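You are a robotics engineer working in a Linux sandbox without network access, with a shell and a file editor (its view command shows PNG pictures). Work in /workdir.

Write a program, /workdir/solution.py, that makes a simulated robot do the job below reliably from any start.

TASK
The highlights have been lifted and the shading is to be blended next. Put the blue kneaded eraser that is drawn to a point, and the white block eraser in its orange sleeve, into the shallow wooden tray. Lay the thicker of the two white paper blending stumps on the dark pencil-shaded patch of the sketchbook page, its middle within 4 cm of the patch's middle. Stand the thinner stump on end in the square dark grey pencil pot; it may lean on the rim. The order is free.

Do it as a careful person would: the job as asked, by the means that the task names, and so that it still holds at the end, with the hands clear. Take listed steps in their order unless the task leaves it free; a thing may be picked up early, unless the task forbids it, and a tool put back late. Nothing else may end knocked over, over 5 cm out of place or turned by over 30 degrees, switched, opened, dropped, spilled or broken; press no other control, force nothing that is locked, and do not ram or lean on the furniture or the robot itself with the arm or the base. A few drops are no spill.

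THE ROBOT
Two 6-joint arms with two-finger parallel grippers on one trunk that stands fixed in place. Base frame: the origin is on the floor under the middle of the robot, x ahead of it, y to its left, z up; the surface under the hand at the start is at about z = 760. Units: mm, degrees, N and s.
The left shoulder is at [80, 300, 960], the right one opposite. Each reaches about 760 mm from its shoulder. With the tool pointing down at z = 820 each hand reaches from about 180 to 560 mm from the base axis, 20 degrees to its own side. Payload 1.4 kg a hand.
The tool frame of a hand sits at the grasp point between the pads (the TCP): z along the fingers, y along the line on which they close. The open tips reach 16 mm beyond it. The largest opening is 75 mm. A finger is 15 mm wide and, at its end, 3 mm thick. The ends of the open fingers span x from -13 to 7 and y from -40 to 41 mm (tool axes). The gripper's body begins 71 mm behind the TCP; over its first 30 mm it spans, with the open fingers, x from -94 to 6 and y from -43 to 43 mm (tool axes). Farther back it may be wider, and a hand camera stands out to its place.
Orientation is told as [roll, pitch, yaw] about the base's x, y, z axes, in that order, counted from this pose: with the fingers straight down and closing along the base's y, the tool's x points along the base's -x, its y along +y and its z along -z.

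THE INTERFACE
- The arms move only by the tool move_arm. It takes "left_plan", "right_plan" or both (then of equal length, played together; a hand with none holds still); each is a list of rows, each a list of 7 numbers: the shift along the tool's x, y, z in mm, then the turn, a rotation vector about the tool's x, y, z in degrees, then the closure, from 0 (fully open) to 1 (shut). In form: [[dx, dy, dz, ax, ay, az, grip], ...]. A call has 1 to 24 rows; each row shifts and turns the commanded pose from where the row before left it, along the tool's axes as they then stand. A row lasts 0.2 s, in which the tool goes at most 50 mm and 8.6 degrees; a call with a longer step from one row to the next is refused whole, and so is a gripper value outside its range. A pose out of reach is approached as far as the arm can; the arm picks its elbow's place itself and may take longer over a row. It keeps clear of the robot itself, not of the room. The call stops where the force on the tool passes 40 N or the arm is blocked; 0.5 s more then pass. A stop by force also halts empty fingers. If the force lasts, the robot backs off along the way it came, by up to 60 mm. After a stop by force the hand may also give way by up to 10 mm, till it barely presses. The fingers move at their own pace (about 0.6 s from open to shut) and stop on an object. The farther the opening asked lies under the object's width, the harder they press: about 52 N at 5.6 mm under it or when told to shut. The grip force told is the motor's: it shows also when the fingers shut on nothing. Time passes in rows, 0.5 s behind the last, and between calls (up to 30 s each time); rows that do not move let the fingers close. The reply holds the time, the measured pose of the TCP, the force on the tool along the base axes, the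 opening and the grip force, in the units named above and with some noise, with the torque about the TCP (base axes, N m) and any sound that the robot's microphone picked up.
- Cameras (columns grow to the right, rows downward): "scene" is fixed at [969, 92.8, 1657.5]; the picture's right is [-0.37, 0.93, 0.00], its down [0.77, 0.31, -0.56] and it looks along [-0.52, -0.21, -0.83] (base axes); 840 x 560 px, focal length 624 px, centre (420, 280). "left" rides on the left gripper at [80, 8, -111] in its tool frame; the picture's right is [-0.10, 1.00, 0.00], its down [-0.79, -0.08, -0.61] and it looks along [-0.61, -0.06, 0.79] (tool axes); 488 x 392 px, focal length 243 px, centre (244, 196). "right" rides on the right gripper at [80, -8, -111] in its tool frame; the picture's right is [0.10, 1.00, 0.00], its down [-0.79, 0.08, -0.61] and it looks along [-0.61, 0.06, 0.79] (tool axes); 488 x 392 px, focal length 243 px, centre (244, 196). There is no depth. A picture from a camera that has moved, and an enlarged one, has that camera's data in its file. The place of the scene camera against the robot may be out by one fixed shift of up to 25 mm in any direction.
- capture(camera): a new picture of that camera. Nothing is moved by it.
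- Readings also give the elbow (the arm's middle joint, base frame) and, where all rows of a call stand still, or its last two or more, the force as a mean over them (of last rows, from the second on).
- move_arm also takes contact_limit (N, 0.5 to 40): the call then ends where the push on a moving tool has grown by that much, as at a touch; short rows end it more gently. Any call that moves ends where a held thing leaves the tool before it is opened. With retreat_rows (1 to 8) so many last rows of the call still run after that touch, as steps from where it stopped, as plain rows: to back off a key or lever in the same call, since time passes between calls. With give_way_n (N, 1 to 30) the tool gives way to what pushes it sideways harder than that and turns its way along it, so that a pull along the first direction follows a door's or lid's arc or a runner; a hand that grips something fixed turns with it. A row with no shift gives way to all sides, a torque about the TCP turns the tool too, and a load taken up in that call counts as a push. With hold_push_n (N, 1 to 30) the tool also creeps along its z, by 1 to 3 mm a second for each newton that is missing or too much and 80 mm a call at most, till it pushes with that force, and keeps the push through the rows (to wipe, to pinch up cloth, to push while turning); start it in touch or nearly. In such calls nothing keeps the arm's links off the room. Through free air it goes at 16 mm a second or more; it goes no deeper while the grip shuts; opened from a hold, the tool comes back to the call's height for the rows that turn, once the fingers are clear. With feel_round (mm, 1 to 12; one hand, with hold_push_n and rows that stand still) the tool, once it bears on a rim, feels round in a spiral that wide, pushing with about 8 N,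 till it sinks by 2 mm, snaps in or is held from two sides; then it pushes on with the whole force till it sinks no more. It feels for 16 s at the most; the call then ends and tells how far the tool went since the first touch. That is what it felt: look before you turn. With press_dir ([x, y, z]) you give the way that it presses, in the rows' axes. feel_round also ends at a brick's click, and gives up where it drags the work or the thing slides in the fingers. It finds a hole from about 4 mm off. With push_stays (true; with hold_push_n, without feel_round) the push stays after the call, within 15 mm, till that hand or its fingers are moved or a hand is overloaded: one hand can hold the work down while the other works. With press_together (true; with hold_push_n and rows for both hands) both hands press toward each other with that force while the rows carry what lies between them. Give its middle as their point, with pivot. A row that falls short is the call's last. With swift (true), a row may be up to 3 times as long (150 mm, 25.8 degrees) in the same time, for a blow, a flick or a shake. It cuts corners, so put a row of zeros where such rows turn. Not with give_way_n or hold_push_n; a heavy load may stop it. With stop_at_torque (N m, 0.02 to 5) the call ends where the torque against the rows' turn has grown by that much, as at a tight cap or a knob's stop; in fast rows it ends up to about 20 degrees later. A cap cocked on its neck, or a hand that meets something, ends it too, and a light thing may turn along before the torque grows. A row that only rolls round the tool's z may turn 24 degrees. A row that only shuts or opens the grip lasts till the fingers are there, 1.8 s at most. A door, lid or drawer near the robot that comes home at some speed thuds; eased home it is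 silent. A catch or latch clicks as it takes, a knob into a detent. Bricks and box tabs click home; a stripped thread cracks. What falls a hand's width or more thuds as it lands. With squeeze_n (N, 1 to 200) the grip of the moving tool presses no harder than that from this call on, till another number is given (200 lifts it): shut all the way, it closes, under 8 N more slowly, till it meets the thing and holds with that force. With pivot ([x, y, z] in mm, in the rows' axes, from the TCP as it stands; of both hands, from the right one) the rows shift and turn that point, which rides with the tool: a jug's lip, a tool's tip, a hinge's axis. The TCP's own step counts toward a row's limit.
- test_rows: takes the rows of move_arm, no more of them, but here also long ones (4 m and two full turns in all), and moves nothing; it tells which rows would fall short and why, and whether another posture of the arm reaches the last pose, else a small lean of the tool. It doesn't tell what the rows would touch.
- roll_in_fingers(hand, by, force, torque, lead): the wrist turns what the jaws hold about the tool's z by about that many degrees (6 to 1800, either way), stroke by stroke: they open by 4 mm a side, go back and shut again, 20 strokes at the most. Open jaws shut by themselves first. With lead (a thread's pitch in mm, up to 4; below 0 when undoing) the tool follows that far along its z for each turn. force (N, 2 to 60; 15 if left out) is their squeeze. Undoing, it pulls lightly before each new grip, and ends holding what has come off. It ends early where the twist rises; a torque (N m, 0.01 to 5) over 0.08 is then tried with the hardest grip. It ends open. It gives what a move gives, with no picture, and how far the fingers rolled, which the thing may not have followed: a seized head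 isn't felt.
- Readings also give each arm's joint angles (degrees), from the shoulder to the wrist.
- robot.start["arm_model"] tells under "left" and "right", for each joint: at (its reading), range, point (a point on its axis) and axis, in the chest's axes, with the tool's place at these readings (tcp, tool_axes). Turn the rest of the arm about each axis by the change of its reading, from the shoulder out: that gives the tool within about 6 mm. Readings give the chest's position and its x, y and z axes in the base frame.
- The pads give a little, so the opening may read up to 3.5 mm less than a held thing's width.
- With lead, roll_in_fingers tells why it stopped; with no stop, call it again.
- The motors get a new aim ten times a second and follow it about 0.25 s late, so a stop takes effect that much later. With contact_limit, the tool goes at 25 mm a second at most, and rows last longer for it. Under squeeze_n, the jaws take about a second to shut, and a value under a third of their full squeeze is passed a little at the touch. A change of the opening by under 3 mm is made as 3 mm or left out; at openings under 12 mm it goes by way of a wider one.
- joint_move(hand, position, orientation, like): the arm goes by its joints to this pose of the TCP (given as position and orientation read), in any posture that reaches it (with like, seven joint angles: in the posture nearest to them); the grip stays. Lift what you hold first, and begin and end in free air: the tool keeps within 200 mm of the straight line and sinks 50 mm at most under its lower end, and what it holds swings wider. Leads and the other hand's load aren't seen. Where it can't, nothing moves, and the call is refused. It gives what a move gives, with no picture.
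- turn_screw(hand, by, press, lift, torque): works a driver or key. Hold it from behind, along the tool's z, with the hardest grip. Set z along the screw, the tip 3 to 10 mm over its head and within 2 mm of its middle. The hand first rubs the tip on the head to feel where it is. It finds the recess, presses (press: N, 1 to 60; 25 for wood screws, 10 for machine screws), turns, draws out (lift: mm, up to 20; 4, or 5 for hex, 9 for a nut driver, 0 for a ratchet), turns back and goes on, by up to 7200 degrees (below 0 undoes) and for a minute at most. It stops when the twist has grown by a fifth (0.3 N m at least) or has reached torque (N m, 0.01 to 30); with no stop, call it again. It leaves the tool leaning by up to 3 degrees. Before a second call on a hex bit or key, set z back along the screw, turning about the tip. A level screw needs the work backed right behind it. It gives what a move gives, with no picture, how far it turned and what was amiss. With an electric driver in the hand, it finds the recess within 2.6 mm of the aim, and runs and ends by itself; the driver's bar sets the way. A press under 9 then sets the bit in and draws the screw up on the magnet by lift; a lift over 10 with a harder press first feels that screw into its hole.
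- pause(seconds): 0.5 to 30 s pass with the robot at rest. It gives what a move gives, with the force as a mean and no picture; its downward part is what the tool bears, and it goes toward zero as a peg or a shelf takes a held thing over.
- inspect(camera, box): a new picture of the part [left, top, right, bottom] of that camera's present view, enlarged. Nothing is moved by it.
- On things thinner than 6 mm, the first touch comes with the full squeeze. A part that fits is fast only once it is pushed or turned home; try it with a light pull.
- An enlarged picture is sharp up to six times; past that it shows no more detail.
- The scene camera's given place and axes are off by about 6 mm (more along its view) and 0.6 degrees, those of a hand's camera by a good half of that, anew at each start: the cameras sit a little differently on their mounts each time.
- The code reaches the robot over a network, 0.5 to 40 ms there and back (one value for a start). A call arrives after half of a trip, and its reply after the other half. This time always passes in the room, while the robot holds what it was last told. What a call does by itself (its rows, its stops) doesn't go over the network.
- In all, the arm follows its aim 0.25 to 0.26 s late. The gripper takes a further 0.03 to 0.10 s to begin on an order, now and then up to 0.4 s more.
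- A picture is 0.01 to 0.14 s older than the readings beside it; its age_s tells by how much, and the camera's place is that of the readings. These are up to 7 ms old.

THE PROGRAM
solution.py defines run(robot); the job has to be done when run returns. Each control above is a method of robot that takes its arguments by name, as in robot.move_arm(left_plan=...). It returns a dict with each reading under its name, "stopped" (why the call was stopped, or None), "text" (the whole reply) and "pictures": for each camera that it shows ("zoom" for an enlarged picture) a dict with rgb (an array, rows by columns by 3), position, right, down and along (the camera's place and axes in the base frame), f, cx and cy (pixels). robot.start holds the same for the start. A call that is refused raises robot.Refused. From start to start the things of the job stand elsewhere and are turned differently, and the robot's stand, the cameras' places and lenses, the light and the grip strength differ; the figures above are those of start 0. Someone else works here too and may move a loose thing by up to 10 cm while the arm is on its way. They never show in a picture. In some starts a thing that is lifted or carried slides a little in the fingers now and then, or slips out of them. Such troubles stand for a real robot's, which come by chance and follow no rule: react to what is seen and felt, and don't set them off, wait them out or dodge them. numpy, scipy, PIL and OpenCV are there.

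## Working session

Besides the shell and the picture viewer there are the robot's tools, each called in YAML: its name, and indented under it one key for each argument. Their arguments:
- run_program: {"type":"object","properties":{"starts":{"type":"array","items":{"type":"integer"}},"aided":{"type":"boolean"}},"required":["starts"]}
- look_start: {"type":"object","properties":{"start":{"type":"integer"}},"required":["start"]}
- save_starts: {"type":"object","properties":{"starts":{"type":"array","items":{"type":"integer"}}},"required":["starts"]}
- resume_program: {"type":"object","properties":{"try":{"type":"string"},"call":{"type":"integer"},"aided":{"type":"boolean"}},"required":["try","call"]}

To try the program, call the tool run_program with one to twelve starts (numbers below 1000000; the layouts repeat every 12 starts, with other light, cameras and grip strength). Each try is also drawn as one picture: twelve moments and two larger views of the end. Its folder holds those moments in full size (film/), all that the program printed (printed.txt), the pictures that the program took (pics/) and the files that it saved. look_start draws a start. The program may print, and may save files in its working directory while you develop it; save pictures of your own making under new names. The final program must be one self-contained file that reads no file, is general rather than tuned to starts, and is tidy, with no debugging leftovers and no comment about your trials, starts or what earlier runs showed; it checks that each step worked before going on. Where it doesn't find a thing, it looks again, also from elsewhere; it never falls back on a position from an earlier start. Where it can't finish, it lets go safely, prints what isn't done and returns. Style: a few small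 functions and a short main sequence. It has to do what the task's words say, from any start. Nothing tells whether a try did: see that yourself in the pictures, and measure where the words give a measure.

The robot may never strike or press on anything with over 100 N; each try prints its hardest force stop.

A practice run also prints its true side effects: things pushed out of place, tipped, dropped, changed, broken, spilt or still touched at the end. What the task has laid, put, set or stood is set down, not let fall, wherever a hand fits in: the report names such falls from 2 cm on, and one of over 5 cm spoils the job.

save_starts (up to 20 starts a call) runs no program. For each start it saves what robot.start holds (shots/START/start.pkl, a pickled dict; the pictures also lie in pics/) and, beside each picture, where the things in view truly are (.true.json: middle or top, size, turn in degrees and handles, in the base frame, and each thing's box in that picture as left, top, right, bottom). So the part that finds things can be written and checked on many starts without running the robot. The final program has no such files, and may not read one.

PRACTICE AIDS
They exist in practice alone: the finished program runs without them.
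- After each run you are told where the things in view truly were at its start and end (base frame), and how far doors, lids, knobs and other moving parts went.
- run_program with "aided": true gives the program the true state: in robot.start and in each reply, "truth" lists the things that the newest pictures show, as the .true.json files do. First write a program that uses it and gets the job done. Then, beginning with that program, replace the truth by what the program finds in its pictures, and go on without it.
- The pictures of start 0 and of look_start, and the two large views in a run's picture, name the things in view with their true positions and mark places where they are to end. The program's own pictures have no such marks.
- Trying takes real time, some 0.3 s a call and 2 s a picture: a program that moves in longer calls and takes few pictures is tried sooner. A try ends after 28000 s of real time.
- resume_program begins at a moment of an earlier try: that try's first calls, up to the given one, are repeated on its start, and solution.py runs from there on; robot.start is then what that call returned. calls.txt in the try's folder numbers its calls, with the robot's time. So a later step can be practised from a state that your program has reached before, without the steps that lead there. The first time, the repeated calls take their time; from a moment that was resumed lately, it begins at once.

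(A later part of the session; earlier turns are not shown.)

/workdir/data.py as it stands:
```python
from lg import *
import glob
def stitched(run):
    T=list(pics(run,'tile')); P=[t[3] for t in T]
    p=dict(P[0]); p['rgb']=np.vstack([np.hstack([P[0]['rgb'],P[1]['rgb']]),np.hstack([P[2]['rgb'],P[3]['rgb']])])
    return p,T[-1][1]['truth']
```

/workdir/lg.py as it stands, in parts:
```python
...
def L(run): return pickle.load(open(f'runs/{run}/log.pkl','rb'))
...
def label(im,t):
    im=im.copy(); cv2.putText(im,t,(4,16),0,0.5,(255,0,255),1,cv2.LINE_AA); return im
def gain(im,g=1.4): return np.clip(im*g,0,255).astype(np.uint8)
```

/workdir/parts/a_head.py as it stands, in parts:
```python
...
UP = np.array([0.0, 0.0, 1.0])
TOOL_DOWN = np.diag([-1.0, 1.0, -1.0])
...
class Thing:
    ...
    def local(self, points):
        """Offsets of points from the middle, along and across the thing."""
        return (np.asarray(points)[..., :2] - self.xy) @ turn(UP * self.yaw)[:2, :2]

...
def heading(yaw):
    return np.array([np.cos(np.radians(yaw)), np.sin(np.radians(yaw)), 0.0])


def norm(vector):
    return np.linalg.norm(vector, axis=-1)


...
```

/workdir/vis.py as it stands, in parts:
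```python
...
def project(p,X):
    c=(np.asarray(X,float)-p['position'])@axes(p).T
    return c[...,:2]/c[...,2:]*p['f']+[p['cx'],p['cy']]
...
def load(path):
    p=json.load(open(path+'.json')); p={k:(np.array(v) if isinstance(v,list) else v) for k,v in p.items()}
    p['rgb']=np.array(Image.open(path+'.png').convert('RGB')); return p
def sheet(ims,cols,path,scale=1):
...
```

```bash
cd /workdir && cat parts/g_main* parts/x_dev* build.sh lgv.sh; ls; ls runs
```

```text
# ---------------------------------------------------------------- the job

SQUEEZE = {"kneaded eraser": 12, "block eraser": 15, "thick stump": 20, "thin stump": 20}
GAP_WHEN_HELD = {"kneaded eraser": (3, 28), "block eraser": (9, 26), "thick stump": (8.8, 14), "thin stump": (4.5, 8.8)}
ATTEMPTS = 6


def places_for(desk, name):
    """Where a thing may end, and from what height it is brought down there."""
    thing, goal = desk.things[name], desk.things[GOALS[name]]
    if goal.name == "pot":
        return standing_places(thing, goal, desk.view.origin), POT_APPROACH
    return goal_places(thing, goal, desk.obstacles(name)), CARRY_HEIGHT


def halfway_places(desk, name):
    """Free places on the cloth from which the thing can be taken to its goal with a plain grip."""
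    thing, obstacles = desk.things[name], desk.obstacles(name)
    onward, grip = choose_grip(thing, *places_for(desk, name), obstacles, anywhere=True)
    middles, spots = square(DESK, 300, 25), []
    middles = middles[(desk.outline.find_simplex(middles[:, None, :2] + np.transpose(oval(170, 170))) >= 0).all(-1)]
    footprint = np.meshgrid(np.linspace(-1, 1, 11) * (thing.size[0] / 2 + 25), np.linspace(-40, 40, 7))
    for yaw in range(0, 360, 20) if grip else ():
        free = np.nan_to_num(cloth(desk.view.prober(middles, heading(yaw), False)(*footprint, 0))).mean(-1)
        position, axes = grip.pose(Thing(name, np.zeros(2), yaw), FLOOR)
        costs = 20 * (1 - free) + strain(grip.side, middles * [1, 1, 0] + position, axes[None], 32, obstacles)
        spots += [(middles[i, :2], yaw + flip, onward + costs[i])
                  for i in np.argsort(costs)[:12] if free[i] > 0.9 for flip in (0, 180)]
    return lying_places(thing, spots, obstacles) if spots else None


def plan(desk, name):
    """A grip for the thing, and places to lay it halfway if its goal is awkward to reach in one go."""
    thing, obstacles = desk.things[name], desk.obstacles(name)
    cost, grip = choose_grip(thing, *places_for(desk, name), obstacles, desk.tried[name])
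    if cost > 3.5 and (halfway := halfway_places(desk, name)):
        detour, other_grip = choose_grip(thing, halfway, CARRY_HEIGHT, obstacles, desk.tried[name])
        if detour + 0.5 < cost:
            return other_grip, halfway
    if grip is None:
        raise Setback(f"neither hand can take the {name} there")
    return grip, None


def approach(desk, name):
    """Bring a hand over the thing, planning anew if it has been moved meanwhile."""
    for _ in range(4):
        grip, halfway = plan(desk, name)
        hand = desk.hands[grip.side]
        for other in desk.hands.values():
            if other is not hand:
                other.park()
        hand.travel(*grip.look_pose(desk.things[name]))
        eye = desk.check(hand, name)
        thing = desk.things[name]
        if eye is not None and joint_room(grip.side, *grip.pose(thing, FLOOR)) > 0:
            return hand, grip, eye, halfway
    raise Setback(f"the {name} does not stay within reach")


def pick(hand, thing, grip, eye):
    """Come down over the thing, steering by the hand's camera, feel for what it lies on, and take it."""
    hand.set_gap(thing.size[1] + SPARE_GAP)
    for height in (45, 24):
        position, axes = grip.pose(thing, FLOOR)
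        hand.lower_to(position + height * UP, axes)
        view = hand.view()
        seen = sight(view, thing, FLOOR, 15, lenience=0.9, yaw=thing.yaw)
        if seen and (abs(thing.local(seen.xy)) < [20, 11]).all():
            thing, eye = seen, view.origin
    position, axes = grip.pose(thing, FLOOR)
    hand.touch_down(position, axes)
    # The camera's ray to the thing ends at the height that was felt.
    floor = FLOOR + hand.position[2] - position[2]
    ray = thing.at(FLOOR + thing.size[2] / 2) - eye
    thing = replace(thing, xy=thing.xy + ray[:2] * (floor - FLOOR) / ray[2])
    position, axes = grip.pose(thing, floor)
    if norm(position - hand.position) > 6:
        hand.rise(10)
        hand.lower_to(position + 8 * UP, axes)
        hand.touch_down(position, axes)
    source = hand.position, hand.axes
    hand.set_gap(0, squeeze_n=SQUEEZE[thing.name])
    hand.set_gap(0)
    if not GAP_WHEN_HELD[thing.name][0] < hand.gap < GAP_WHEN_HELD[thing.name][1]:
        raise Setback(f"the fingers did not close on the {thing.name}")
    middle, axes = held_at(*source, thing, floor)
    hand.load = Load((middle, axes), middle + np.outer(np.linspace(-0.5, 0.5, 7), axes[:, 0] * thing.size[0]), source)
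    hand.rise(CARRY_HEIGHT)


def destination(desk, hand, name, places, rise):
    _, position, axes = best_place(hand.side, hand.load.held, places, rise, desk.obstacles(name), hand.axes)
    if position is None:
        raise Setback(f"the hand cannot set the {name} down there")
    return position, axes


def lay(desk, hand, name):
    """Look at the goal from over its near end, and set the thing down on it."""
    for _ in range(4):
        position, axes = destination(desk, hand, name, *places_for(desk, name))
        lookout = desk.things[GOALS[name]].at(position[2] + CARRY_HEIGHT) + 35 * axes[:, 0] * [1, 1, 0]
        if not np.isfinite(strain(hand.side, lookout, axes, 30, desk.obstacles(name))):
            lookout = position + CARRY_HEIGHT * UP
        hand.travel(lookout, axes, desk.obstacles(name))
        if desk.check(hand, GOALS[name]) is not None:
            return hand.set_down(*destination(desk, hand, name, *places_for(desk, name)), desk.obstacles(name))
    raise Setback(f"the {GOALS[name]} does not stay in place")


def hover_over_pot(desk, hand, name):
    """Hold the stump upright over the pot; returns the pose that stands it inside, and a view of both."""
    for _ in range(4):
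        position, axes = destination(desk, hand, name, *places_for(desk, name))
        hand.travel(position + POT_APPROACH * UP, axes, desk.obstacles(name))
        hand.reach(position + POT_APPROACH * UP, axes)
        known, view = desk.things["pot"], desk.overview()
        seen = sight(view, known, TABLE, 130, lenience=0.75)
        if seen is None:
            break
        desk.things["pot"] = seen
        if norm(seen.xy - known.xy) < 15:
            return position + np.append(seen.xy - known.xy, 0), axes, view
    raise Setback("the pot is not where it was")


def stand(desk, hand, name):
    """Steer the stump's foot into the pot by the scene camera, and let go once it bears on the bottom."""
    position, axes, view = hover_over_pot(desk, hand, name)
    foot, top = sorted(hand.load.points[[0, -1]], key=lambda end: (axes @ end)[2])
    upward = (top - foot) / norm(top - foot)
    for height in (POT_APPROACH, 112):
        if height != POT_APPROACH:
            hand.lower_to(position + height * UP, axes)
            view = desk.overview()
        error = foot_error(view, hand.position + hand.axes @ foot, hand.axes @ upward)
        if error is not None:
            position, foot = position - error, foot + error @ hand.axes
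            hand.reach(position + height * UP, axes)
    hand.lower_to(position + 32 * UP, axes)
    hand.touch_down(position - 4 * UP, axes)
    hand.rise(2)
    hand.let_go()


def transfer(desk, name):
    for needed in (GOALS[name], name):
        if needed not in desk.things:
            desk.search(needed)
    desk.laid.discard(name)
    hand, grip, eye, halfway = approach(desk, name)
    desk.tried[name].append(grip)
    pick(hand, desk.things[name], grip, eye)
    desk.settle()
    if halfway:
        hand.set_down(*destination(desk, hand, name, halfway, CARRY_HEIGHT), desk.obstacles(name))
        desk.tried[name].clear()
    else:
        (stand if GOALS[name] == "pot" else lay)(desk, hand, name)
        desk.laid.add(name)


def back_off(desk, name):
    """After a setback, put back what a hand still holds, and lift it clear."""
    for hand in desk.hands.values():
        with suppress(Setback):
            if hand.load:
                hand.set_gap(0)
                hand.rise(max(0, TABLE + 140 - (hand.position + hand.load.points @ hand.axes.T)[:, 2].min()))
                hand.set_down(*hand.load.source, desk.obstacles(name))
        with suppress(Setback):
            if hand.load or hand.position[2] < TABLE + 100:
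                hand.let_go()


def run(robot):
    desk = Desk(robot)
    desk.survey()
    for name in [name for _ in range(2) for name in GOALS for _ in range(ATTEMPTS // 2)]:
        if desk.is_done(name):
            continue
        try:
            transfer(desk, name)
        except Setback as setback:
            print(f"Setback with the {name}: {setback}")
            back_off(desk, name)
        desk.survey()
    for name, goal in GOALS.items():
        print(f"The {name} is at the {goal}." if name in desk.arrived else f"Not done: the {name} is not at the {goal}.")
# dev only
import pickle, sys, time
LOG=[]; LAST={}
NAMES={'kneaded eraser':'pointed kneaded eraser','block eraser':'white block eraser','thick stump':'thick blending stump','thin stump':'thin blending stump','tray':'wooden tool tray','pot':'pencil pot','book':'sketchbook','phone':'mobile phone'}
DBG=open('dbg.txt','w'); CUR=['']
def dbg(*a): print(len(LOG)-1,*a,file=DBG,flush=True)
def stack():
    f=sys._getframe(2); o=[]
    while f and f.f_code.co_name!='run':
        if f.f_code.co_name[0] not in '<_' and f.f_code.co_name not in('f','w','keep'): o.append(f.f_code.co_name)
        f=f.f_back
    return '/'.join(o[::-1])
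class Spy:
    def __init__(s,r): s.r=r; s.start=r.start; s.Refused=r.Refused; s.keep('start',{},r.start)
    def keep(s,n,k,rep):
        T={t['name']:t for t in rep.get('truth') or []}
        for a,b in NAMES.items():
            if b in T:
                t={x:y for x,y in T[b].items() if x not in('name','size')}
                if a in LAST and a!=CUR[0] and norm(np.subtract(t['centre'],LAST[a]['centre']))>4: dbg('MOVED',a,np.subtract(t['centre'],LAST[a]['centre']),stack())
                LAST[a]=t
        LOG.append(dict(call=n,args=k,tag=stack()+':'+CUR[0],truth=dict(LAST),reply={a:b for a,b in rep.items() if a not in('truth','text')}))
        if rep.get('stopped'): dbg('STOP',rep['stopped'],stack())
    def __getattr__(s,n):
        def f(**k):
            rep=getattr(s.r,n)(**k); s.keep(n,k,rep); return rep
        return f
def tell(t):
    if t is None: return 'None'
    if t.name in LAST:
        T=LAST[t.name]; u=Thing(t.name,np.array(T['centre'][:2]),T.get('yaw',t.yaw)); d=u.local(t.xy)
        return f'{t.name[:5]} {t.score:.2f} ({d[0]:.0f},{d[1]:.0f},{(t.yaw-u.yaw+45)%90-45:.0f})'
    return f'{t.name[:5]} {t.score:.2f} {t.xy.round()} {t.yaw:.0f}'
def wrap(owner,name,after):
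    g=getattr(owner,name) if owner else globals()[name]
    def w(*a,**k):
        r=g(*a,**k); after(r,*a,**k); return r
    if owner: setattr(owner,name,w)
    else: globals()[name]=w
wrap(None,'sight',lambda r,v,t,*a,**k: dbg(' sight',stack().split('/')[-1],tell(r)))
wrap(None,'foot_error',lambda r,v,f,a: dbg(' foot',None if r is None else r.round(),f.round(),LAST.get('thin stump')))
wrap(None,'plan',lambda r,d,n: dbg('plan',n,*vars(r[0]).values(),'RELAY' if r[1] else ''))
wrap(Desk,'survey',lambda r,d: dbg('survey',d.shift.round(),sorted(x[:5] for x in d.arrived),'|'.join(tell(t) for t in d.things.values())))
wrap(Hand,'touch_down',lambda r,h,p,a: dbg(' touch',(h.position-p).round(),h.gap))
wrap(None,'pick',lambda r,h,*a: dbg(' gap',h.gap))
_transfer=transfer
def transfer(desk,name):
    CUR[0]=name
    try: _transfer(desk,name)
    except Setback as e: dbg('SETBACK',e); raise
_run=run
def run(robot):
    try: _run(Spy(robot))
    finally:
        for n in GOALS:
            if n in LAST:
                T=LAST[n]; g=LAST.get(GOALS[n])
                dbg('end',n,Thing('tray',np.array(g['centre'][:2]),g['yaw']).local(T['centre']).round() if g else T['centre'],T['centre'][2],T.get('tilt'))
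        pickle.dump(LOG,open('log.pkl','wb'))
cd /workdir; cat parts/{a_head,b_sight,c_arm,d_plan,e_hand,f_desk,g_main}.py > solution.py
[ "$1" = dev ] && cat parts/x_dev.py >> solution.py
python -m py_compile solution.py; wc -l solution.py
# usage: lgv.sh run from to
awk -v a=$2 -v b=$3 '$1>=a && $1<=b' /workdir/runs/$1/dbg.txt | grep -v 'sight survey' | sed -E 's/headp[^|]*\|//; s/patch [^|]*\|//; s/pot [0-9][^|]*\|//; s/\{.centre.: //; s/, .foot_top.*//' | cut -c1-${4:-170}
__pycache__
build.sh
data.py
ed.py
exp_pot.py
kin.py
lg.py
lgv.sh
mk_exp.sh
o1
o2
off.pkl
parts
parts_old
pics
prog.py
runs
shots
solution.py
start0
t_ab.py
t_col.py
t_col2.py
t_col3.py
t_comp.py
t_foot.py
t_fp.py
t_fric.py
t_goal.py
t_goal2.py
t_hand.py
t_kin.py
t_mask.py
t_off.py
t_pics.py
t_plan.py
t_prof.py
t_scene.py
t_sheet.py
t_stat.py
t_survey.py
t_tmp.py
t_v.py
t_wood.py
t_z.py
truth.py
v
vis.py
002_start4
003_start0
004_start1
005_start0
005_start3
005_start4
006_start3
007_start3
008_start1
008_start2
008_start4
008_start5
008_start7
008_start9
009_start120
009_start121
009_start122
009_start123
009_start124
009_start125
009_start126
009_start127
009_start128
009_start129
009_start130
009_start131
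010_start20
010_start21
011_start22
011_start23
011_start24
011_start25
011_start26
011_start27
011_start28
011_start29
```

```bash
cd /workdir && cat t_pics.py lg.py prog.py t_hand.py t_wood.py; ls runs/011_start28; bash lgv.sh 011_start28 0 2000 150 | tail -50
```

```text
from data import *
run=sys.argv[1]; LL=L(run); ims=[]
for a in sys.argv[2:]:
    i=int(a); P=LL[i]['reply']['pictures']
    if 'zoom' in P:
        R=[LL[j]['reply']['pictures']['zoom'] for j in range(i-3,i+1)]
        p=dict(R[0],rgb=np.vstack([np.hstack([R[0]['rgb'],R[1]['rgb']]),np.hstack([R[2]['rgb'],R[3]['rgb']])]))
        n=LL[i]['tag'].split(':')[1]; T=LL[i]['truth']; c=np.array(T['pot' if n=='thin stump' else 'tray']['centre'])+[0,0,50*(n=='thin stump')]
        u=project(p,c).astype(int); u=np.clip(u,[244,196],[1680-244,1120-196]); im=p['rgb'][u[1]-196:u[1]+196,u[0]-244:u[0]+244]
    else: im=list(P.values())[0]['rgb']
    ims.append(label(gain(im,1.25),a+' '+LL[i]['tag'][-30:]))
sheet(ims,min(4,len(ims)),'v/a.png')
import pickle,sys,numpy as np
from vis import *
def L(run): return pickle.load(open(f'runs/{run}/log.pkl','rb'))
def pics(run,key=''):
    for i,e in enumerate(L(run)):
        for c,p in e['reply'].get('pictures',{}).items():
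            if any(k in e['tag'] for k in key.split('|')): yield i,e,c,p
def label(im,t):
    im=im.copy(); cv2.putText(im,t,(4,16),0,0.5,(255,0,255),1,cv2.LINE_AA); return im
def gain(im,g=1.4): return np.clip(im*g,0,255).astype(np.uint8)
for _f in ('a_head','b_sight','c_arm','d_plan','e_hand','f_desk','g_main'): exec(compile(open(f'/workdir/parts/{_f}.py').read(),_f,'exec'))
from data import *
from prog import *
def hand_view(LL,i,c,p,tint):
    r=next(LL[j]['reply'] for j in range(i,-1,-1) if f'{c}_position' in LL[j]['reply'])
    pos=np.array(r[f'{c}_position']); ax=Rotation.from_euler('xyz',r[f'{c}_orientation'],degrees=True).as_matrix()@TOOL_DOWN
    v=View(p,tint)
    for part in hand_shape(r[f'{c}_finger_gap']): v.hide(pos+part@ax.T)
    return v,pos,ax
def hand_shape(gap):
    F=[np.array([(x,s*(gap/2+t),z) for x,z,w in ((5,16,2),(-9,16,2),(5,-30,13),(-60,-33,8),(5,-52,24),(-90,-52,24)) for t in (0,w)]) for s in (-1,1)]
    return F+[np.array(list(product((-94,6),(-50,50),(-55,-100))),float)]
if __name__=='__main__':
  for r in sys.argv[2:] or sorted(x[5:] for x in glob.glob('runs/00[58]*')):
    LL=L(r); tint=tint_of(next(pics(r,'survey'))[3]); o={}
    for i,e,c,p in pics(r,sys.argv[1]):
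        n=e['tag'].split(':')[1]; T=e['truth'][n]; z=765 if n in('thick stump','kneaded eraser') else 760.
        v,pos,ax=hand_view(LL,i,c,p,tint)
        F=find(v,n,np.append(T['centre'][:2],z),50,2)
        ty=T.get('yaw',e['truth']['book']['yaw']-161); t=Thing(n,np.array(T['centre'][:2]),ty)
        if not F: s='NONE'
        else:
            f=F[0]; d=t.local(f.xy); s=f'{f.score:.2f}({d[0]:.0f},{d[1]:.1f},{(f.yaw-ty+90)%180-90:.0f})'+(f'[{F[1].score:.1f}]' if len(F)>1 and F[1].score>0.45 and norm(F[1].xy-f.xy)>8 else '')
        o.setdefault(n,[]).append(s)
    for n in o: print(r[2:],n[:5],' '.join(o[n]))
from t_hand import *
def hand_pics(tagkey):
    for r in sorted(x[5:] for x in glob.glob('runs/0*') if x[5:8]>='005'):
        try: LL=L(r)
        except Exception: continue
        if 'scene' not in LL[0]['reply'].get('pictures',{}): continue
        tint=tint_of(LL[0]['reply']['pictures']['scene'])
        for i,e in enumerate(LL):
            for c,p in e['reply'].get('pictures',{}).items():
                if i and c in MIRROR and any(k in e['tag'] for k in tagkey.split('|')): yield r,i,e,p,hand_view(LL,i,c,p,tint)[0]
if __name__=='__main__':
  o={}
  for r,i,e,p,v in hand_pics('above|lay/check'):
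    if 'stump' in e['tag'] or 'tray' not in e['truth']: continue
    T=e['truth']['tray']; t=Thing('tray',np.array(T['centre'][:2]),T['yaw'])
    F=find(v,'tray',t.at(763.),130,2); f=F[0]; d=t.local(f.xy)
    o.setdefault(r,[]).append(f'{f.score:.2f}({d[0]:.0f},{d[1]:.0f},{(f.yaw-t.yaw+90)%180-90:.0f})[{F[1].score:.2f}]')
  for r in o: print(r,*o[r])
calls.txt
dbg.txt
film
film.png
log.pkl
pics
printed.txt
solution.py
290 survey [-3.  1.] ['block'] tray 1.00 (8,-3,-0)|block 1.00 (-5,-4,6)|thick 0.88 (0,-5,-0)
306 SETBACK the kneaded eraser is nowhere to be seen
310 survey [-3.  1.] ['block'] tray 1.00 (8,-4,0)|block 1.00 (-5,-4,6)|thick 0.88 (-1,-5,-0)
326 SETBACK the kneaded eraser is nowhere to be seen
330 survey [-3.  1.] ['block'] tray 1.00 (8,-4,-0)|block 1.00 (-5,-4,5)|thick 0.88 (0,-5,-0)
330 plan thick stump right -45 180 40 6 
333  sight check thick 0.80 (-44,-19,3)
333 SETBACK neither hand can take the thick stump there
339 survey [-3.  1.] ['block'] tray 1.00 (8,-4,0)|block 1.00 (-5,-4,5)|thick 0.88 (-1,-5,-0)
339 plan thick stump right -45 180 40 6 
342  sight check thick 0.80 (-43,-20,3)
342 SETBACK neither hand can take the thick stump there
348 survey [-3.  1.] ['block'] tray 1.00 (8,-4,0)|block 1.00 (-6,-4,5)|thick 0.88 (1,-5,-0)
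348 plan thick stump right -45 180 40 6 
351  sight check thick 0.79 (-45,-20,3)
351 SETBACK neither hand can take the thick stump there
357 survey [-3.  1.] ['block'] tray 1.00 (8,-4,0)|block 1.00 (-6,-4,5)|thick 0.88 (-1,-5,-0)
359 plan thin stump left -42 0 0 0 
361  sight check thin  0.70 (-49,64,43)
361 plan thin stump left 42 0 30 6 
364  sight check None
364  sight check None
364 SETBACK the thin stump is not where it was
370 survey [-3.  1.] ['block'] tray 1.00 (8,-4,-0)|block 1.00 (-5,-4,5)|thick 0.88 (0,-6,-0)
372 plan thin stump left 0 180 10 0 RELAY
374  sight check None
374  sight check thin  0.68 (-128,-96,39)
374 plan thin stump left 0 0 10 12 RELAY
377  sight check thin  0.62 (-142,-79,41)
381  sight pick None
383  sight pick thin  0.52 (-151,-64,41)
391  touch [ 0. -0.  0.] 31.8
393 SETBACK the fingers did not close on the thin stump
401 survey [-3. -1.] ['block'] tray 1.00 (7,-5,-0)|block 1.00 (-4,-5,5)|thick 0.86 (-1,-3,-0)
403 plan thin stump left 0 180 10 0 RELAY
405  sight check None
405  sight check thin  0.72 (-131,-95,39)
405 plan thin stump left -20 180 10 -12 RELAY
408  sight check thin  0.72 (-155,-52,39)
408 plan thin stump left 0 180 -10 -12 RELAY
410  sight check thin  0.74 (-150,-57,40)
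414  sight pick thin  0.61 (-153,-52,39)
417  sight pick thin  0.56 (-155,-47,39)
426  touch [ 1.  1. -3.] 32.1
428 SETBACK the fingers did not close on the thin stump
437 survey [-3.  1.] ['block'] tray 1.00 (8,-4,-0)|block 1.00 (-5,-4,5)|thick 0.89 (-1,-4,-0)
437 end kneaded eraser [ 62. -24.] 771.0 None
437 end block eraser [48. -9.] 776.0 13
437 end thick stump [685.0, -25.0, 771.0] 771.0 0
437 end thin stump [0. 0.] 806.0 40
```

View /workdir/start0/pics/000_scene.png

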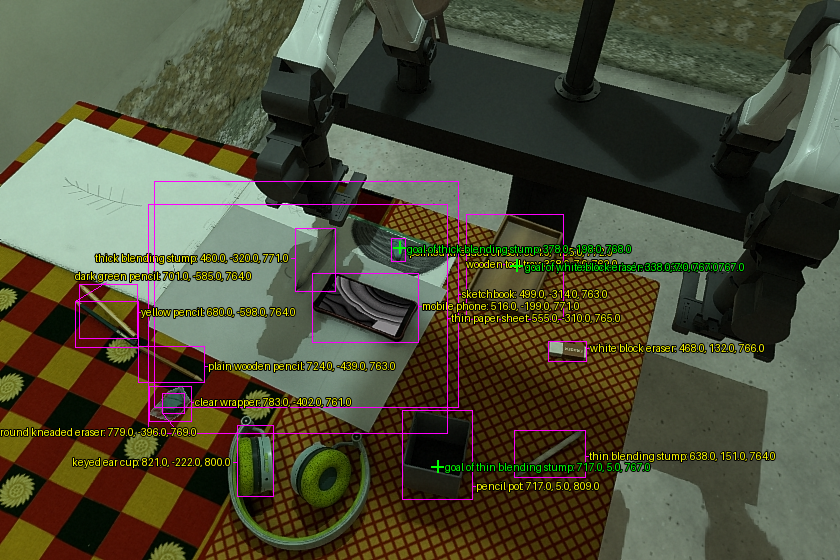

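```bash
cd /workdir && bash lgv.sh 011_start28 0 290 170; cat runs/011_start28/printed.txt
```

```text
6 survey [0. 0.] [] tray 1.00 (9,-7,-0)|knead 1.00 (8,5,0)|block 1.00 (3,7,-0)|thick 0.88 (-4,-5,-0)|thin  0.99 (8,-3,-0)
6 plan kneaded eraser left -4 180 30 0 
9  sight check knead 1.00 (-18,3,0)
9 plan kneaded eraser left -4 0 40 0 
11  sight check knead 0.80 (23,-1,0)
11 plan kneaded eraser left -4 180 40 0 
13  sight check knead 0.79 (-21,2,0)
13 plan kneaded eraser left -4 0 40 0 
15  sight check knead 0.90 (24,-5,0)
15 SETBACK the kneaded eraser does not stay within reach
21 survey [0. 0.] [] tray 1.00 (9,-7,-0)|knead 1.00 (8,4,0)|block 1.00 (3,7,-1)|thick 0.88 (-4,-5,-0)|thin  1.00 (7,-3,1)
21 plan kneaded eraser left -4 180 30 0 
24  sight check knead 1.00 (18,-3,0)
24 plan kneaded eraser left -4 180 40 0 
26  sight check knead 0.83 (25,-0,0)
30  sight pick knead 0.91 (19,-4,0)
33  sight pick knead 0.87 (17,-5,0)
39  touch [ 3. -1. 10.] 48.9
47  touch [ 2. -2. -2.] 48.9
50  gap 6.0
52  sight check tray 0.86 (9,2,0)
62  touch [ 1. -2. 14.] 5.4
71 survey [11.  1.] [] tray 1.00 (10,-18,-0)|block 1.00 (13,10,-1)|thick 0.88 (-14,-6,-0)|thin  0.96 (4,-14,-0)
81 plan kneaded eraser right -4 0 20 0 
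83  sight check None
83  sight check None
83 SETBACK the kneaded eraser is not where it was
89 survey [11.  1.] [] tray 1.00 (9,-18,-0)|block 1.00 (13,10,-0)|thick 0.88 (-15,-6,-0)|thin  0.99 (1,-14,1)
89 plan block eraser right 0 180 0 0 
92  sight check block 1.00 (-3,13,0)
96  sight pick block 1.00 (-6,11,1)
99  sight pick block 1.00 (-8,11,0)
108  touch [-0. -1.  0.] 45.9
111  gap 20.4
113  sight check tray 0.78 (15,-3,1)
115 MOVED kneaded eraser [9. 3. 1.] transfer/transfer/lay/set_down/lower_to/reach/follow/play
117 MOVED kneaded eraser [-1.  5. -3.] transfer/transfer/lay/set_down/touch_down/reach/follow/play
123  touch [-0. -0. 12.] 20.4
124 MOVED kneaded eraser [5. 2. 0.] transfer/transfer/lay/set_down/let_go/set_gap/play
132 survey [-3.  1.] ['block'] tray 1.00 (8,-5,-0)|block 1.00 (-6,-4,6)|thick 0.87 (1,-5,-0)|thin  1.00 (7,-1,-1)
132 plan thick stump right 45 0 40 6 
135  sight check thick 0.78 (-45,-19,3)
135 SETBACK neither hand can take the thick stump there
141 survey [-3.  1.] ['block'] tray 1.00 (9,-4,-0)|block 1.00 (-6,-4,5)|thick 0.87 (2,-5,-0)|thin  1.00 (8,0,1)
141 plan thick stump right 45 0 40 6 
144  sight check thick 0.77 (-43,-21,3)
144 SETBACK neither hand can take the thick stump there
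150 survey [-3.  1.] ['block'] tray 1.00 (8,-4,-1)|block 1.00 (-6,-4,5)|thick 0.87 (2,-5,-0)|thin  0.96 (7,-1,-1)
150 plan thick stump right 45 0 40 6 
153  sight check thick 0.76 (-44,-18,3)
153 SETBACK neither hand can take the thick stump there
159 survey [-3.  1.] ['block'] tray 1.00 (8,-4,-1)|block 1.00 (-6,-4,5)|thick 0.87 (1,-5,-0)|thin  0.98 (8,0,2)
159 plan thin stump left -42 0 0 0 
162  sight check thin  0.84 (-14,-4,-2)
166  sight pick thin  0.78 (-12,1,-2)
169  sight pick thin  0.82 (-14,2,-1)
179  touch [-1. -1.  1.] 33.0
182  gap 6.6
188  sight hover_over_pot pot 0.89 (-9,6,1)
188  foot [ 2.  9. -2.] [453. 182. 919.] [455.0, 176.0, 974.0], 'yaw': 141.0, 'tilt': 82
195  foot [-0.  3.  0.] [448. 181. 878.] [449.0, 169.0, 934.0], 'yaw': 146.0, 'tilt': 82
208  touch [ 1. -1.  9.] 6.6
218 survey [1. 1.] ['block'] tray 1.00 (7,-9,-1)|block 1.00 (-4,0,6)|thick 0.87 (-5,-6,-0)
220 plan thin stump left 20 180 10 0 RELAY
222  sight check thin  0.54 (-32,-17,6)
222 plan thin stump left 42 180 0 0 
224  sight check None
224  sight check thin  0.75 (-156,-64,40)
224 plan thin stump left 20 0 -10 -12 RELAY
227  sight check thin  0.61 (-157,-50,40)
231  sight pick thin  0.52 (-150,-53,40)
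234  sight pick thin  0.64 (-147,-56,40)
243  touch [ 2.  0. -3.] 32.1
245 SETBACK the fingers did not close on the thin stump
254 survey [-3.  1.] ['block'] tray 1.00 (8,-4,0)|block 1.00 (-5,-4,5)|thick 0.88 (-0,-5,-0)
256 plan thin stump left 20 180 10 0 RELAY
258  sight check thin  0.50 (-32,-17,7)
258 plan thin stump left 42 180 0 0 
260  sight check None
260  sight check thin  0.84 (-77,48,43)
260 plan thin stump left 0 180 0 0 RELAY
262  sight check None
262  sight check thin  0.67 (38,-20,-44)
262 plan thin stump left -42 0 -18 0 
264  sight check thin  0.50 (33,-43,-45)
264 SETBACK the thin stump does not stay within reach
270 survey [-3.  1.] ['block'] tray 1.00 (8,-4,-0)|block 1.00 (-6,-4,5)|thick 0.87 (-0,-6,-0)
286 SETBACK the kneaded eraser is nowhere to be seen
290 survey [-3.  1.] ['block'] tray 1.00 (8,-3,-0)|block 1.00 (-5,-4,6)|thick 0.88 (0,-5,-0)
Setback with the kneaded eraser: the kneaded eraser does not stay within reach
Setback with the kneaded eraser: the kneaded eraser is not where it was
Setback with the thick stump: neither hand can take the thick stump there
Setback with the thick stump: neither hand can take the thick stump there
Setback with the thick stump: neither hand can take the thick stump there
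Setback with the thin stump: the fingers did not close on the thin stump
Setback with the thin stump: the thin stump does not stay within reach
Setback with the kneaded eraser: the kneaded eraser is nowhere to be seen
Setback with the kneaded eraser: the kneaded eraser is nowhere to be seen
Setback with the kneaded eraser: the kneaded eraser is nowhere to be seen
Setback with the thick stump: neither hand can take the thick stump there
Setback with the thick stump: neither hand can take the thick stump there
Setback with the thick stump: neither hand can take the thick stump there
Setback with the thin stump: the thin stump is not where it was
Setback with the thin stump: the fingers did not close on the thin stump
Setback with the thin stump: the fingers did not close on the thin stump
Not done: the kneaded eraser is not at the tray.
The block eraser is at the tray.
Not done: the thick stump is not at the patch.
Not done: the thin stump is not at the pot.
```

View /workdir/runs/011_start28/film.png

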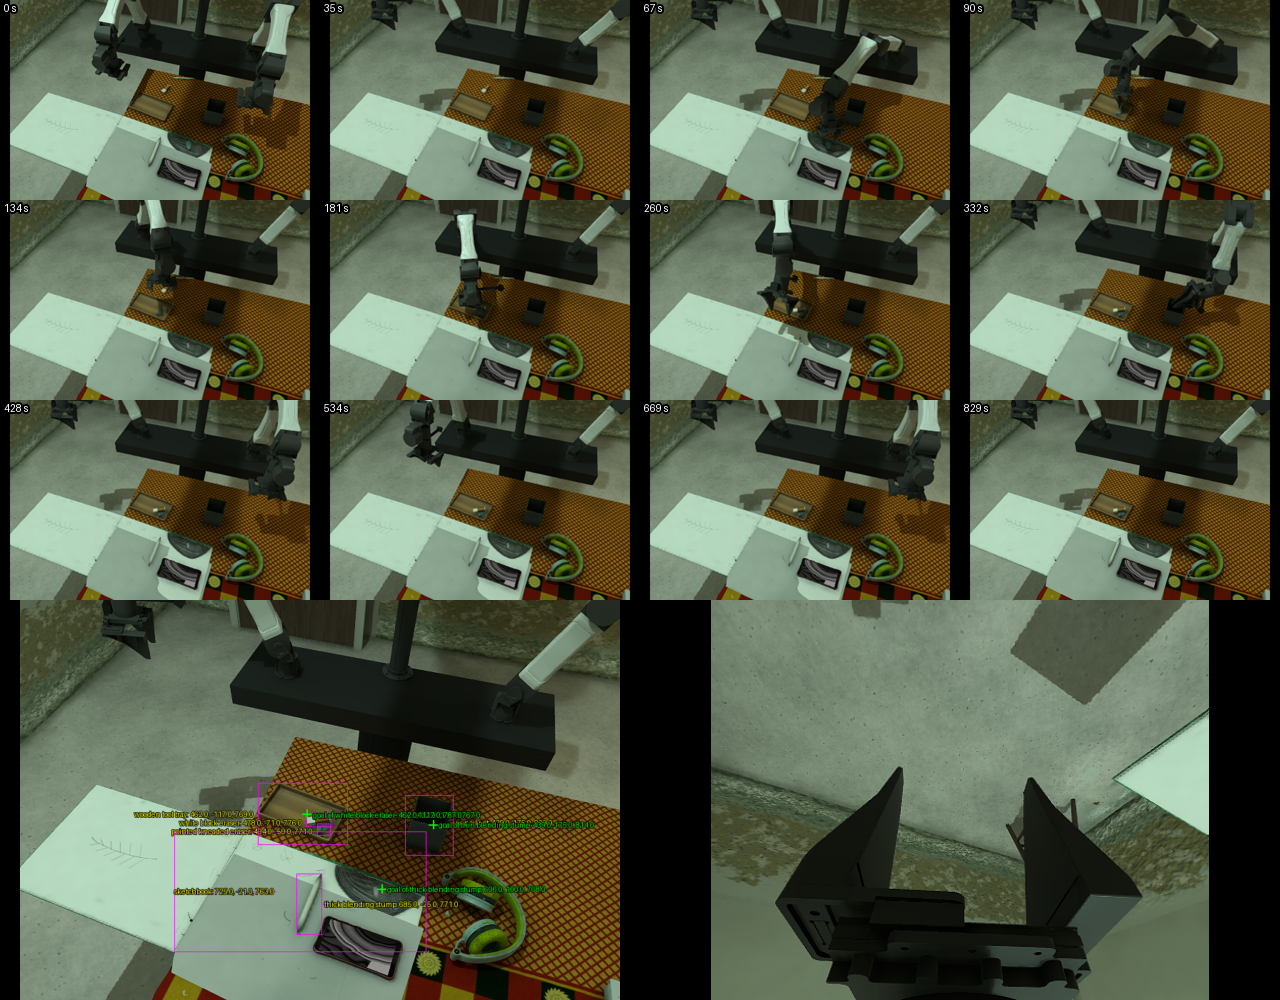

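```bash
cd /workdir && cat > t_rel.py <<'E'
from data import *
from prog import *
for r in sys.argv[1:]:
    LL=L(r); print(r); last=None
    for i,e in enumerate(LL):
        if 'stand' in e['tag'] and ('touch_down' in e['tag'] or 'let_go' in e['tag'] or 'stand/rise' in e['tag']) or (last and 'stand' in LL[i-1]['tag'] and 'stand' not in e['tag']):
            T=e['truth']['thin stump']; P=e['truth']['pot']; pot=Thing('pot',np.array(P['centre'][:2]),P['yaw'])
            ax=heading(T.get('yaw',0))*np.cos(np.radians(T['tilt']))+UP*np.sin(np.radians(T['tilt']))
            ft=T.get('foot_top')
            side='left' if 'left_plan' in e['args'] else 'right'
            s=f"{pot.local(np.array(ft[0])).round()} {ft[0][2]:.0f} top {pot.local(np.array(ft[1])).round()} {T['tilt']}" if ft else str(T)
            if s!=last and ('touch_down' not in e['tag'] or 'touch_down' not in LL[i+2]['tag']): print('  ',i,e['tag'].split('/')[3][:9],s,e['reply'].get(side+'_finger_gap'))
            last=s
E
python t_rel.py 010_start20 011_start2{2,3,4,5,6,7,8,9} 2>&1 | head -90
```

```text
010_start20
   229 touch_dow {'centre': [741.0, 73.0, 828.0], 'yaw': -171.0, 'tilt': 80, 'foot_top_z': [763.0, 893.0]} 6.7
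   232 let_go {'centre': [747.0, 74.0, 827.0], 'yaw': -171.0, 'tilt': 74, 'foot_top_z': [763.0, 890.0]} 14.7
011_start22
   188 touch_dow {'centre': [701.0, 182.0, 828.0], 'yaw': 41.0, 'tilt': 79, 'foot_top_z': [764.0, 893.0]} 6.6
   191 let_go {'centre': [704.0, 185.0, 827.0], 'yaw': 43.0, 'tilt': 76, 'foot_top_z': [763.0, 891.0]} 14.7
   192 let_go {'centre': [702.0, 190.0, 828.0], 'yaw': 51.0, 'tilt': 77, 'foot_top_z': [765.0, 892.0]} 27.6
   193 let_go {'centre': [697.0, 200.0, 824.0], 'yaw': 72.0, 'tilt': 82, 'foot_top_z': [762.0, 885.0]} 27.6
011_start23
   281 touch_dow {'centre': [727.0, 100.0, 829.0], 'yaw': -33.0, 'tilt': 81, 'foot_top_z': [764.0, 894.0]} 6.9
   282 rise {'centre': [727.0, 101.0, 828.0], 'yaw': -33.0, 'tilt': 81, 'foot_top_z': [764.0, 893.0]} 6.9
   283 let_go {'centre': [730.0, 99.0, 828.0], 'yaw': -33.0, 'tilt': 78, 'foot_top_z': [763.0, 892.0]} 15.0
011_start24
   223 touch_dow {'centre': [714.0, -5.0, 828.0], 'yaw': -126.0, 'tilt': 93, 'foot_top_z': [763.0, 893.0]} 6.5
   224 touch_dow {'centre': [715.0, -5.0, 828.0], 'yaw': -126.0, 'tilt': 93, 'foot_top_z': [764.0, 893.0]} 6.5
   226 let_go {'centre': [713.0, -6.0, 828.0], 'yaw': -127.0, 'tilt': 94, 'foot_top_z': [763.0, 892.0]} 14.6
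   227 let_go {'centre': [711.0, -9.0, 827.0], 'yaw': -129.0, 'tilt': 96, 'foot_top_z': [763.0, 891.0]} 27.5
   228 let_go {'centre': [699.0, -6.0, 825.0], 'yaw': -156.0, 'tilt': 108, 'foot_top_z': [762.0, 887.0]} 27.5
011_start25
   196 rise {'centre': [600.0, 61.0, 828.0], 'yaw': 52.0, 'tilt': 80, 'foot_top_z': [763.0, 893.0]} 6.7
   197 let_go {'centre': [602.0, 67.0, 827.0], 'yaw': 58.0, 'tilt': 76, 'foot_top_z': [763.0, 891.0]} 14.8
   198 let_go {'centre': [599.0, 70.0, 826.0], 'yaw': 68.0, 'tilt': 77, 'foot_top_z': [763.0, 890.0]} 27.8
   199 let_go {'centre': [591.0, 79.0, 824.0], 'yaw': 90.0, 'tilt': 80, 'foot_top_z': [762.0, 885.0]} 27.8
011_start26
   242 touch_dow {'centre': [558.0, 29.0, 829.0], 'yaw': -86.0, 'tilt': 89, 'foot_top_z': [764.0, 894.0]} 6.7
   243 touch_dow {'centre': [557.0, 30.0, 829.0], 'yaw': -84.0, 'tilt': 89, 'foot_top_z': [764.0, 894.0]} 6.7
   244 rise {'centre': [556.0, 31.0, 829.0], 'yaw': -86.0, 'tilt': 89, 'foot_top_z': [764.0, 894.0]} 6.7
   245 let_go {'centre': [559.0, 48.0, 826.0], 'yaw': -96.0, 'tilt': 79, 'foot_top_z': [763.0, 890.0]} 14.4
   246 let_go {'centre': [550.0, 53.0, 824.0], 'yaw': -74.0, 'tilt': 84, 'foot_top_z': [762.0, 886.0]} 27.8
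011_start27
   202 touch_dow {'centre': [648.0, 74.0, 829.0], 'yaw': -140.0, 'tilt': 85, 'foot_top_z': [763.0, 894.0]} 6.7
   203 touch_dow {'centre': [648.0, 74.0, 829.0], 'yaw': -141.0, 'tilt': 85, 'foot_top_z': [763.0, 894.0]} 6.7
   205 let_go {'centre': [660.0, 80.0, 826.0], 'yaw': -148.0, 'tilt': 75, 'foot_top_z': [762.0, 889.0]} 14.6
011_start28
   207 touch_dow {'centre': [451.0, 165.0, 828.0], 'yaw': 140.0, 'tilt': 82, 'foot_top_z': [763.0, 893.0]} 6.6
   209 rise {'centre': [451.0, 165.0, 830.0], 'yaw': 140.0, 'tilt': 82, 'foot_top_z': [765.0, 895.0]} 6.6
   210 let_go {'centre': [439.0, 175.0, 806.0], 'yaw': 134.0, 'tilt': 40, 'foot_top_z': [761.0, 850.0]} 14.7
011_start29
   237 touch_dow {'centre': [640.0, 117.0, 828.0], 'yaw': -4.0, 'tilt': 80, 'foot_top_z': [763.0, 893.0]} 6.6
   238 touch_dow {'centre': [640.0, 117.0, 828.0], 'yaw': -3.0, 'tilt': 80, 'foot_top_z': [763.0, 893.0]} 6.6
   239 rise {'centre': [641.0, 117.0, 828.0], 'yaw': -2.0, 'tilt': 80, 'foot_top_z': [763.0, 893.0]} 6.6
   240 let_go {'centre': [651.0, 103.0, 824.0], 'yaw': -32.0, 'tilt': 77, 'foot_top_z': [762.0, 885.0]} 14.6
```

```bash
cd /workdir && python - <<'E'
from data import *
import json
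for s in (0,4,9):
    f=glob.glob(f'shots/{s}/pics/*scene*.true.json')[0]
    J=json.load(open(f)); J=J if isinstance(J,list) else J.get('things',J)
    for t in J:
        if 'pointed' in t['name']: print(s,t)
for r in ['010_start20']+[f'011_start{k}' for k in range(22,30)]:
    LL=L(r); last=None; o=[]
    for i,e in enumerate(LL):
        if e['tag'].endswith('kneaded eraser') and i<75 and ('set_gap' in e['tag'] or 'pick/rise' in e['tag'] or 'let_go' in e['tag']):
            T=e['truth']['kneaded eraser']; side='left' if 'left_plan' in e['args'] else 'right'
            s=f"{T['centre'][2]:.0f}/y{T.get('yaw')}/t{T.get('tilt')}/g{e['reply'].get(side+'_finger_gap'):.0f}"
            o.append(s)
    print(r,*o)
E
```

```text
0 {'name': 'pointed kneaded eraser', 'centre': [384.0, -195.0, 772.0], 'corners': [[377.0, -209.0, 774.0], [409.0, -186.0, 771.0], [403.0, -183.0, 771.0], [366.0, -203.0, 771.0]], 'top_z': 782.0, 'box': [391, 238, 405, 261]}
4 {'name': 'pointed kneaded eraser', 'centre': [613.0, 102.0, 773.0], 'corners': [[635.0, 106.0, 771.0], [638.0, 111.0, 771.0], [603.0, 111.0, 774.0], [600.0, 90.0, 771.0]], 'top_z': 782.0, 'box': [404, 445, 430, 476]}
9 {'name': 'pointed kneaded eraser', 'centre': [536.0, -127.0, 772.0], 'corners': [[542.0, -149.0, 771.0], [547.0, -151.0, 771.0], [542.0, -115.0, 772.0], [522.0, -116.0, 771.0]], 'top_z': 782.0, 'box': [302, 342, 329, 354]}
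010_start20 772/yNone/tNone/g49 773/yNone/tNone/g13 773/yNone/tNone/g12 821/yNone/tNone/g9 776/yNone/tNone/g15 776/yNone/tNone/g27 770/yNone/tNone/g27
011_start22 772/yNone/tNone/g49 773/yNone/tNone/g13 774/yNone/tNone/g11 820/yNone/tNone/g10 775/yNone/tNone/g15 774/yNone/tNone/g28 770/yNone/tNone/g28
011_start23 772/yNone/tNone/g49 772/yNone/tNone/g49 773/yNone/tNone/g13 774/yNone/tNone/g11 820/yNone/tNone/g10 773/yNone/tNone/g16 773/yNone/tNone/g29 774/yNone/tNone/g29
011_start24 772/yNone/tNone/g49 773/yNone/tNone/g13 773/yNone/tNone/g12 820/yNone/tNone/g9 776/yNone/tNone/g16 775/yNone/tNone/g29 769/yNone/tNone/g29
011_start25 772/yNone/tNone/g49 773/yNone/tNone/g12 773/yNone/tNone/g9 821/yNone/tNone/g7 774/yNone/tNone/g14 773/yNone/tNone/g27 771/yNone/tNone/g27
011_start26 772/yNone/tNone/g49 773/yNone/tNone/g13 774/yNone/tNone/g11 823/yNone/tNone/g10 775/yNone/tNone/g16 775/yNone/tNone/g28 775/yNone/tNone/g28
011_start27 772/yNone/tNone/g49 773/yNone/tNone/g13 773/yNone/tNone/g11 821/yNone/tNone/g10 775/yNone/tNone/g16 774/yNone/tNone/g29 770/yNone/tNone/g29
011_start28 773/yNone/tNone/g49 773/yNone/tNone/g49 773/yNone/tNone/g10 774/yNone/tNone/g9 819/yNone/tNone/g6 774/yNone/tNone/g14 774/yNone/tNone/g26 774/yNone/tNone/g26
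011_start29 772/yNone/tNone/g49 773/yNone/tNone/g13 773/yNone/tNone/g11 820/yNone/tNone/g10 775/yNone/tNone/g16 775/yNone/tNone/g29 775/yNone/tNone/g29
```

```bash
cd /workdir && python - <<'E'
from data import *
ims=[]
for r in ['011_start22','011_start26','011_start28','011_start29']:
    LL=L(r); got=[]
    for i,e in enumerate(LL):
        if e['call']=='capture' and e['tag'].endswith('kneaded eraser') and ('pick' in e['tag'] or 'lay' in e['tag']) and i<70: got.append(i)
    for i in got[1:3]:
        p=list(LL[i]['reply']['pictures'].values())[0]
        ims.append(label(cv2.resize(gain(p['rgb'][70:230,150:340],1.5),None,fx=2,fy=2,interpolation=cv2.INTER_CUBIC),r[-2:]+' '+str(i)))
sheet(ims,4,'v/a.png')
E
```

```text
(no output)
```

View /workdir/v/a.png

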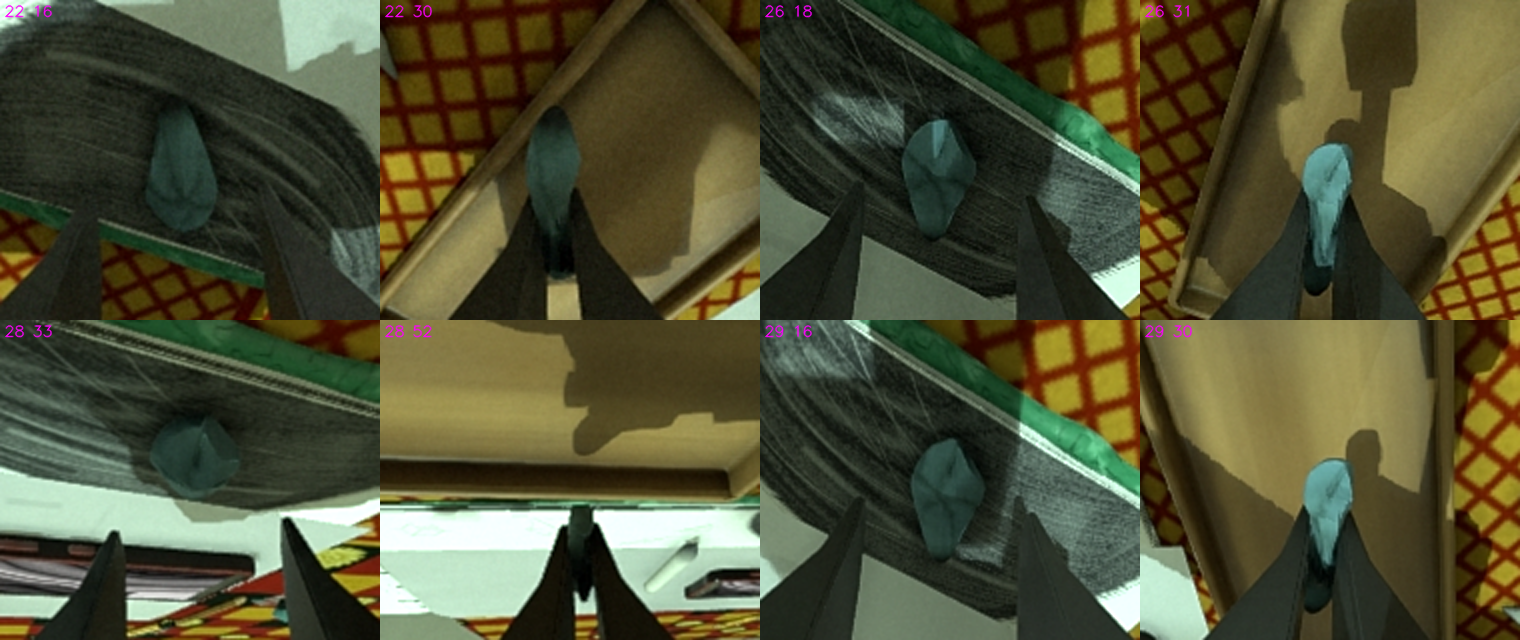

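```bash
cd /workdir && cat > t_kn.py <<'E'
from data import *
from prog import *
for r in sys.argv[1:]:
    LL=L(r); o=[]; on=False; c0=None
    for i,e in enumerate(LL):
        if not e['tag'].endswith('kneaded eraser') or e['call']!='move_arm': continue
        side='left' if 'left_plan' in e['args'] else 'right'; R=e['reply']
        pos=np.array(R[side+'_position']); ax=Rotation.from_euler('xyz',R[side+'_orientation'],degrees=True).as_matrix()@TOOL_DOWN
        c=(np.array(e['truth']['kneaded eraser']['centre'])-pos)@ax
        if 'squeeze_n' in e['args']: on=True; c0=cp
        if on and ('touch_down' not in e['tag'] or 'touch_down' not in LL[i+1]['tag']): o.append(f"{e['tag'].split('/')[3][:4]}{(c-c0).round().astype(int)}g{R[side+'_finger_gap']:.0f}f{R[side+'_grip_force']:.0f}")
        if on and 'let_go' in e['tag']: break
        cp=c
    print(r[-2:],*o[:4],o[-2])
E
python t_kn.py 010_start20 011_start2{2,3,4,5,6,7,8,9}; python - <<'E'
import json,glob,numpy as np
for s in (0,4,9):
    J=json.load(open(glob.glob(f'/workdir/shots/{s}/pics/*scene*.true.json')[0])); J=J if isinstance(J,list) else J.get('things',J)
    t=[t for t in J if 'pointed' in t['name']][0]; C=np.array(t['corners'])[:,:2]-t['centre'][:2]
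    print(np.linalg.norm(C,axis=1).round(),np.degrees(np.arctan2(C[:,1],C[:,0])).round())
E
```

```text
20 set_[-1 -2 -2]g13f8 set_[-1 -1 -2]g12f9 rise[-2 -2 -1]g9f14 trav[ 0 -4  2]g8f9 set_[-1 -4  1]g6f14
22 set_[ 1 -5 -1]g13f8 set_[ 1 -4 -2]g11f10 rise[ 3 -5 -1]g10f7 trav[ 4 -8 -4]g9f9 set_[ 4 -6 -4]g7f9
23 set_[-1  0 -2]g13f8 set_[-1  0 -3]g11f10 rise[-2  1 -1]g10f8 trav[-8  4 -5]g9f9 set_[-14  25 -11]g8f10
24 set_[-1  3 -1]g13f8 set_[-1  3 -1]g12f9 rise[-1  2  0]g9f15 trav[-6 -6  2]g8f10 set_[-3 -4  1]g8f8
25 set_[ 0 -2 -1]g12f7 set_[ 1 -1 -1]g9f10 rise[ 1 -2  0]g7f14 trav[ -2 -14   4]g6f11 set_[ -2 -16   3]g6f11
26 set_[-1  0 -1]g13f9 set_[-1  0 -2]g11f10 rise[-1 -1 -1]g10f8 trav[-4 -6  0]g9f7 set_[-3 -5  0]g7f9
27 set_[-2  1 -1]g13f9 set_[-2  1 -1]g11f12 rise[-1  1 -1]g10f7 trav[ 3  2 -1]g9f7 set_[ 4  2 -1]g8f8
28 set_[ 1 -2  0]g10f16 set_[-1 -1  0]g9f10 rise[ 1 -2  2]g6f24 trav[1 1 3]g6f11 set_[-1  0  3]g5f8
29 set_[ 0  1 -1]g13f9 set_[ 0  1 -1]g11f11 rise[ 0  1 -1]g10f9 trav[-7 -4  2]g8f9 set_[-7 -4  0]g8f9
[16. 27. 22. 20.] [-117.   20.   32. -156.]
[22. 27. 13. 18.] [  10.   20.  138. -137.]
[23. 26. 13. 18.] [-75. -65.  63. 142.]
```

```bash
cd /workdir && python - <<'E'
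from data import *
ims=[]
for r in ['010_start20']+[f'011_start{k}' for k in range(22,30)]:
    LL=L(r)
    # first survey and the survey after laying the kneaded eraser
    idx=[i for i,e in enumerate(LL) if e['call']=='inspect' and LL[i+1]['call']!='inspect'] if False else [i for i in range(len(LL)-1) if LL[i]['call']=='inspect' and LL[i+1]['call']!='inspect']
    j=next(i for i,e in enumerate(LL) if 'let_go' in e['tag'] and 'lay' in e['tag'] and e['tag'].endswith('kneaded eraser'))
    for i in (idx[0],next(i for i in idx if i>j)):
        R=[LL[k]['reply']['pictures']['zoom'] for k in range(i-3,i+1)]
        p=dict(R[0],rgb=np.vstack([np.hstack([R[0]['rgb'],R[1]['rgb']]),np.hstack([R[2]['rgb'],R[3]['rgb']])]))
        u=project(p,np.array(LL[i]['truth']['kneaded eraser']['centre'])).astype(int)
        im=p['rgb'][u[1]-60:u[1]+60,u[0]-60:u[0]+60]
        ims.append(label(cv2.resize(gain(im,1.5),None,fx=2,fy=2,interpolation=cv2.INTER_CUBIC),r[-2:]+' '+str(i)))
sheet(ims,6,'v/a.png')
E
```

```text
(no output)
```

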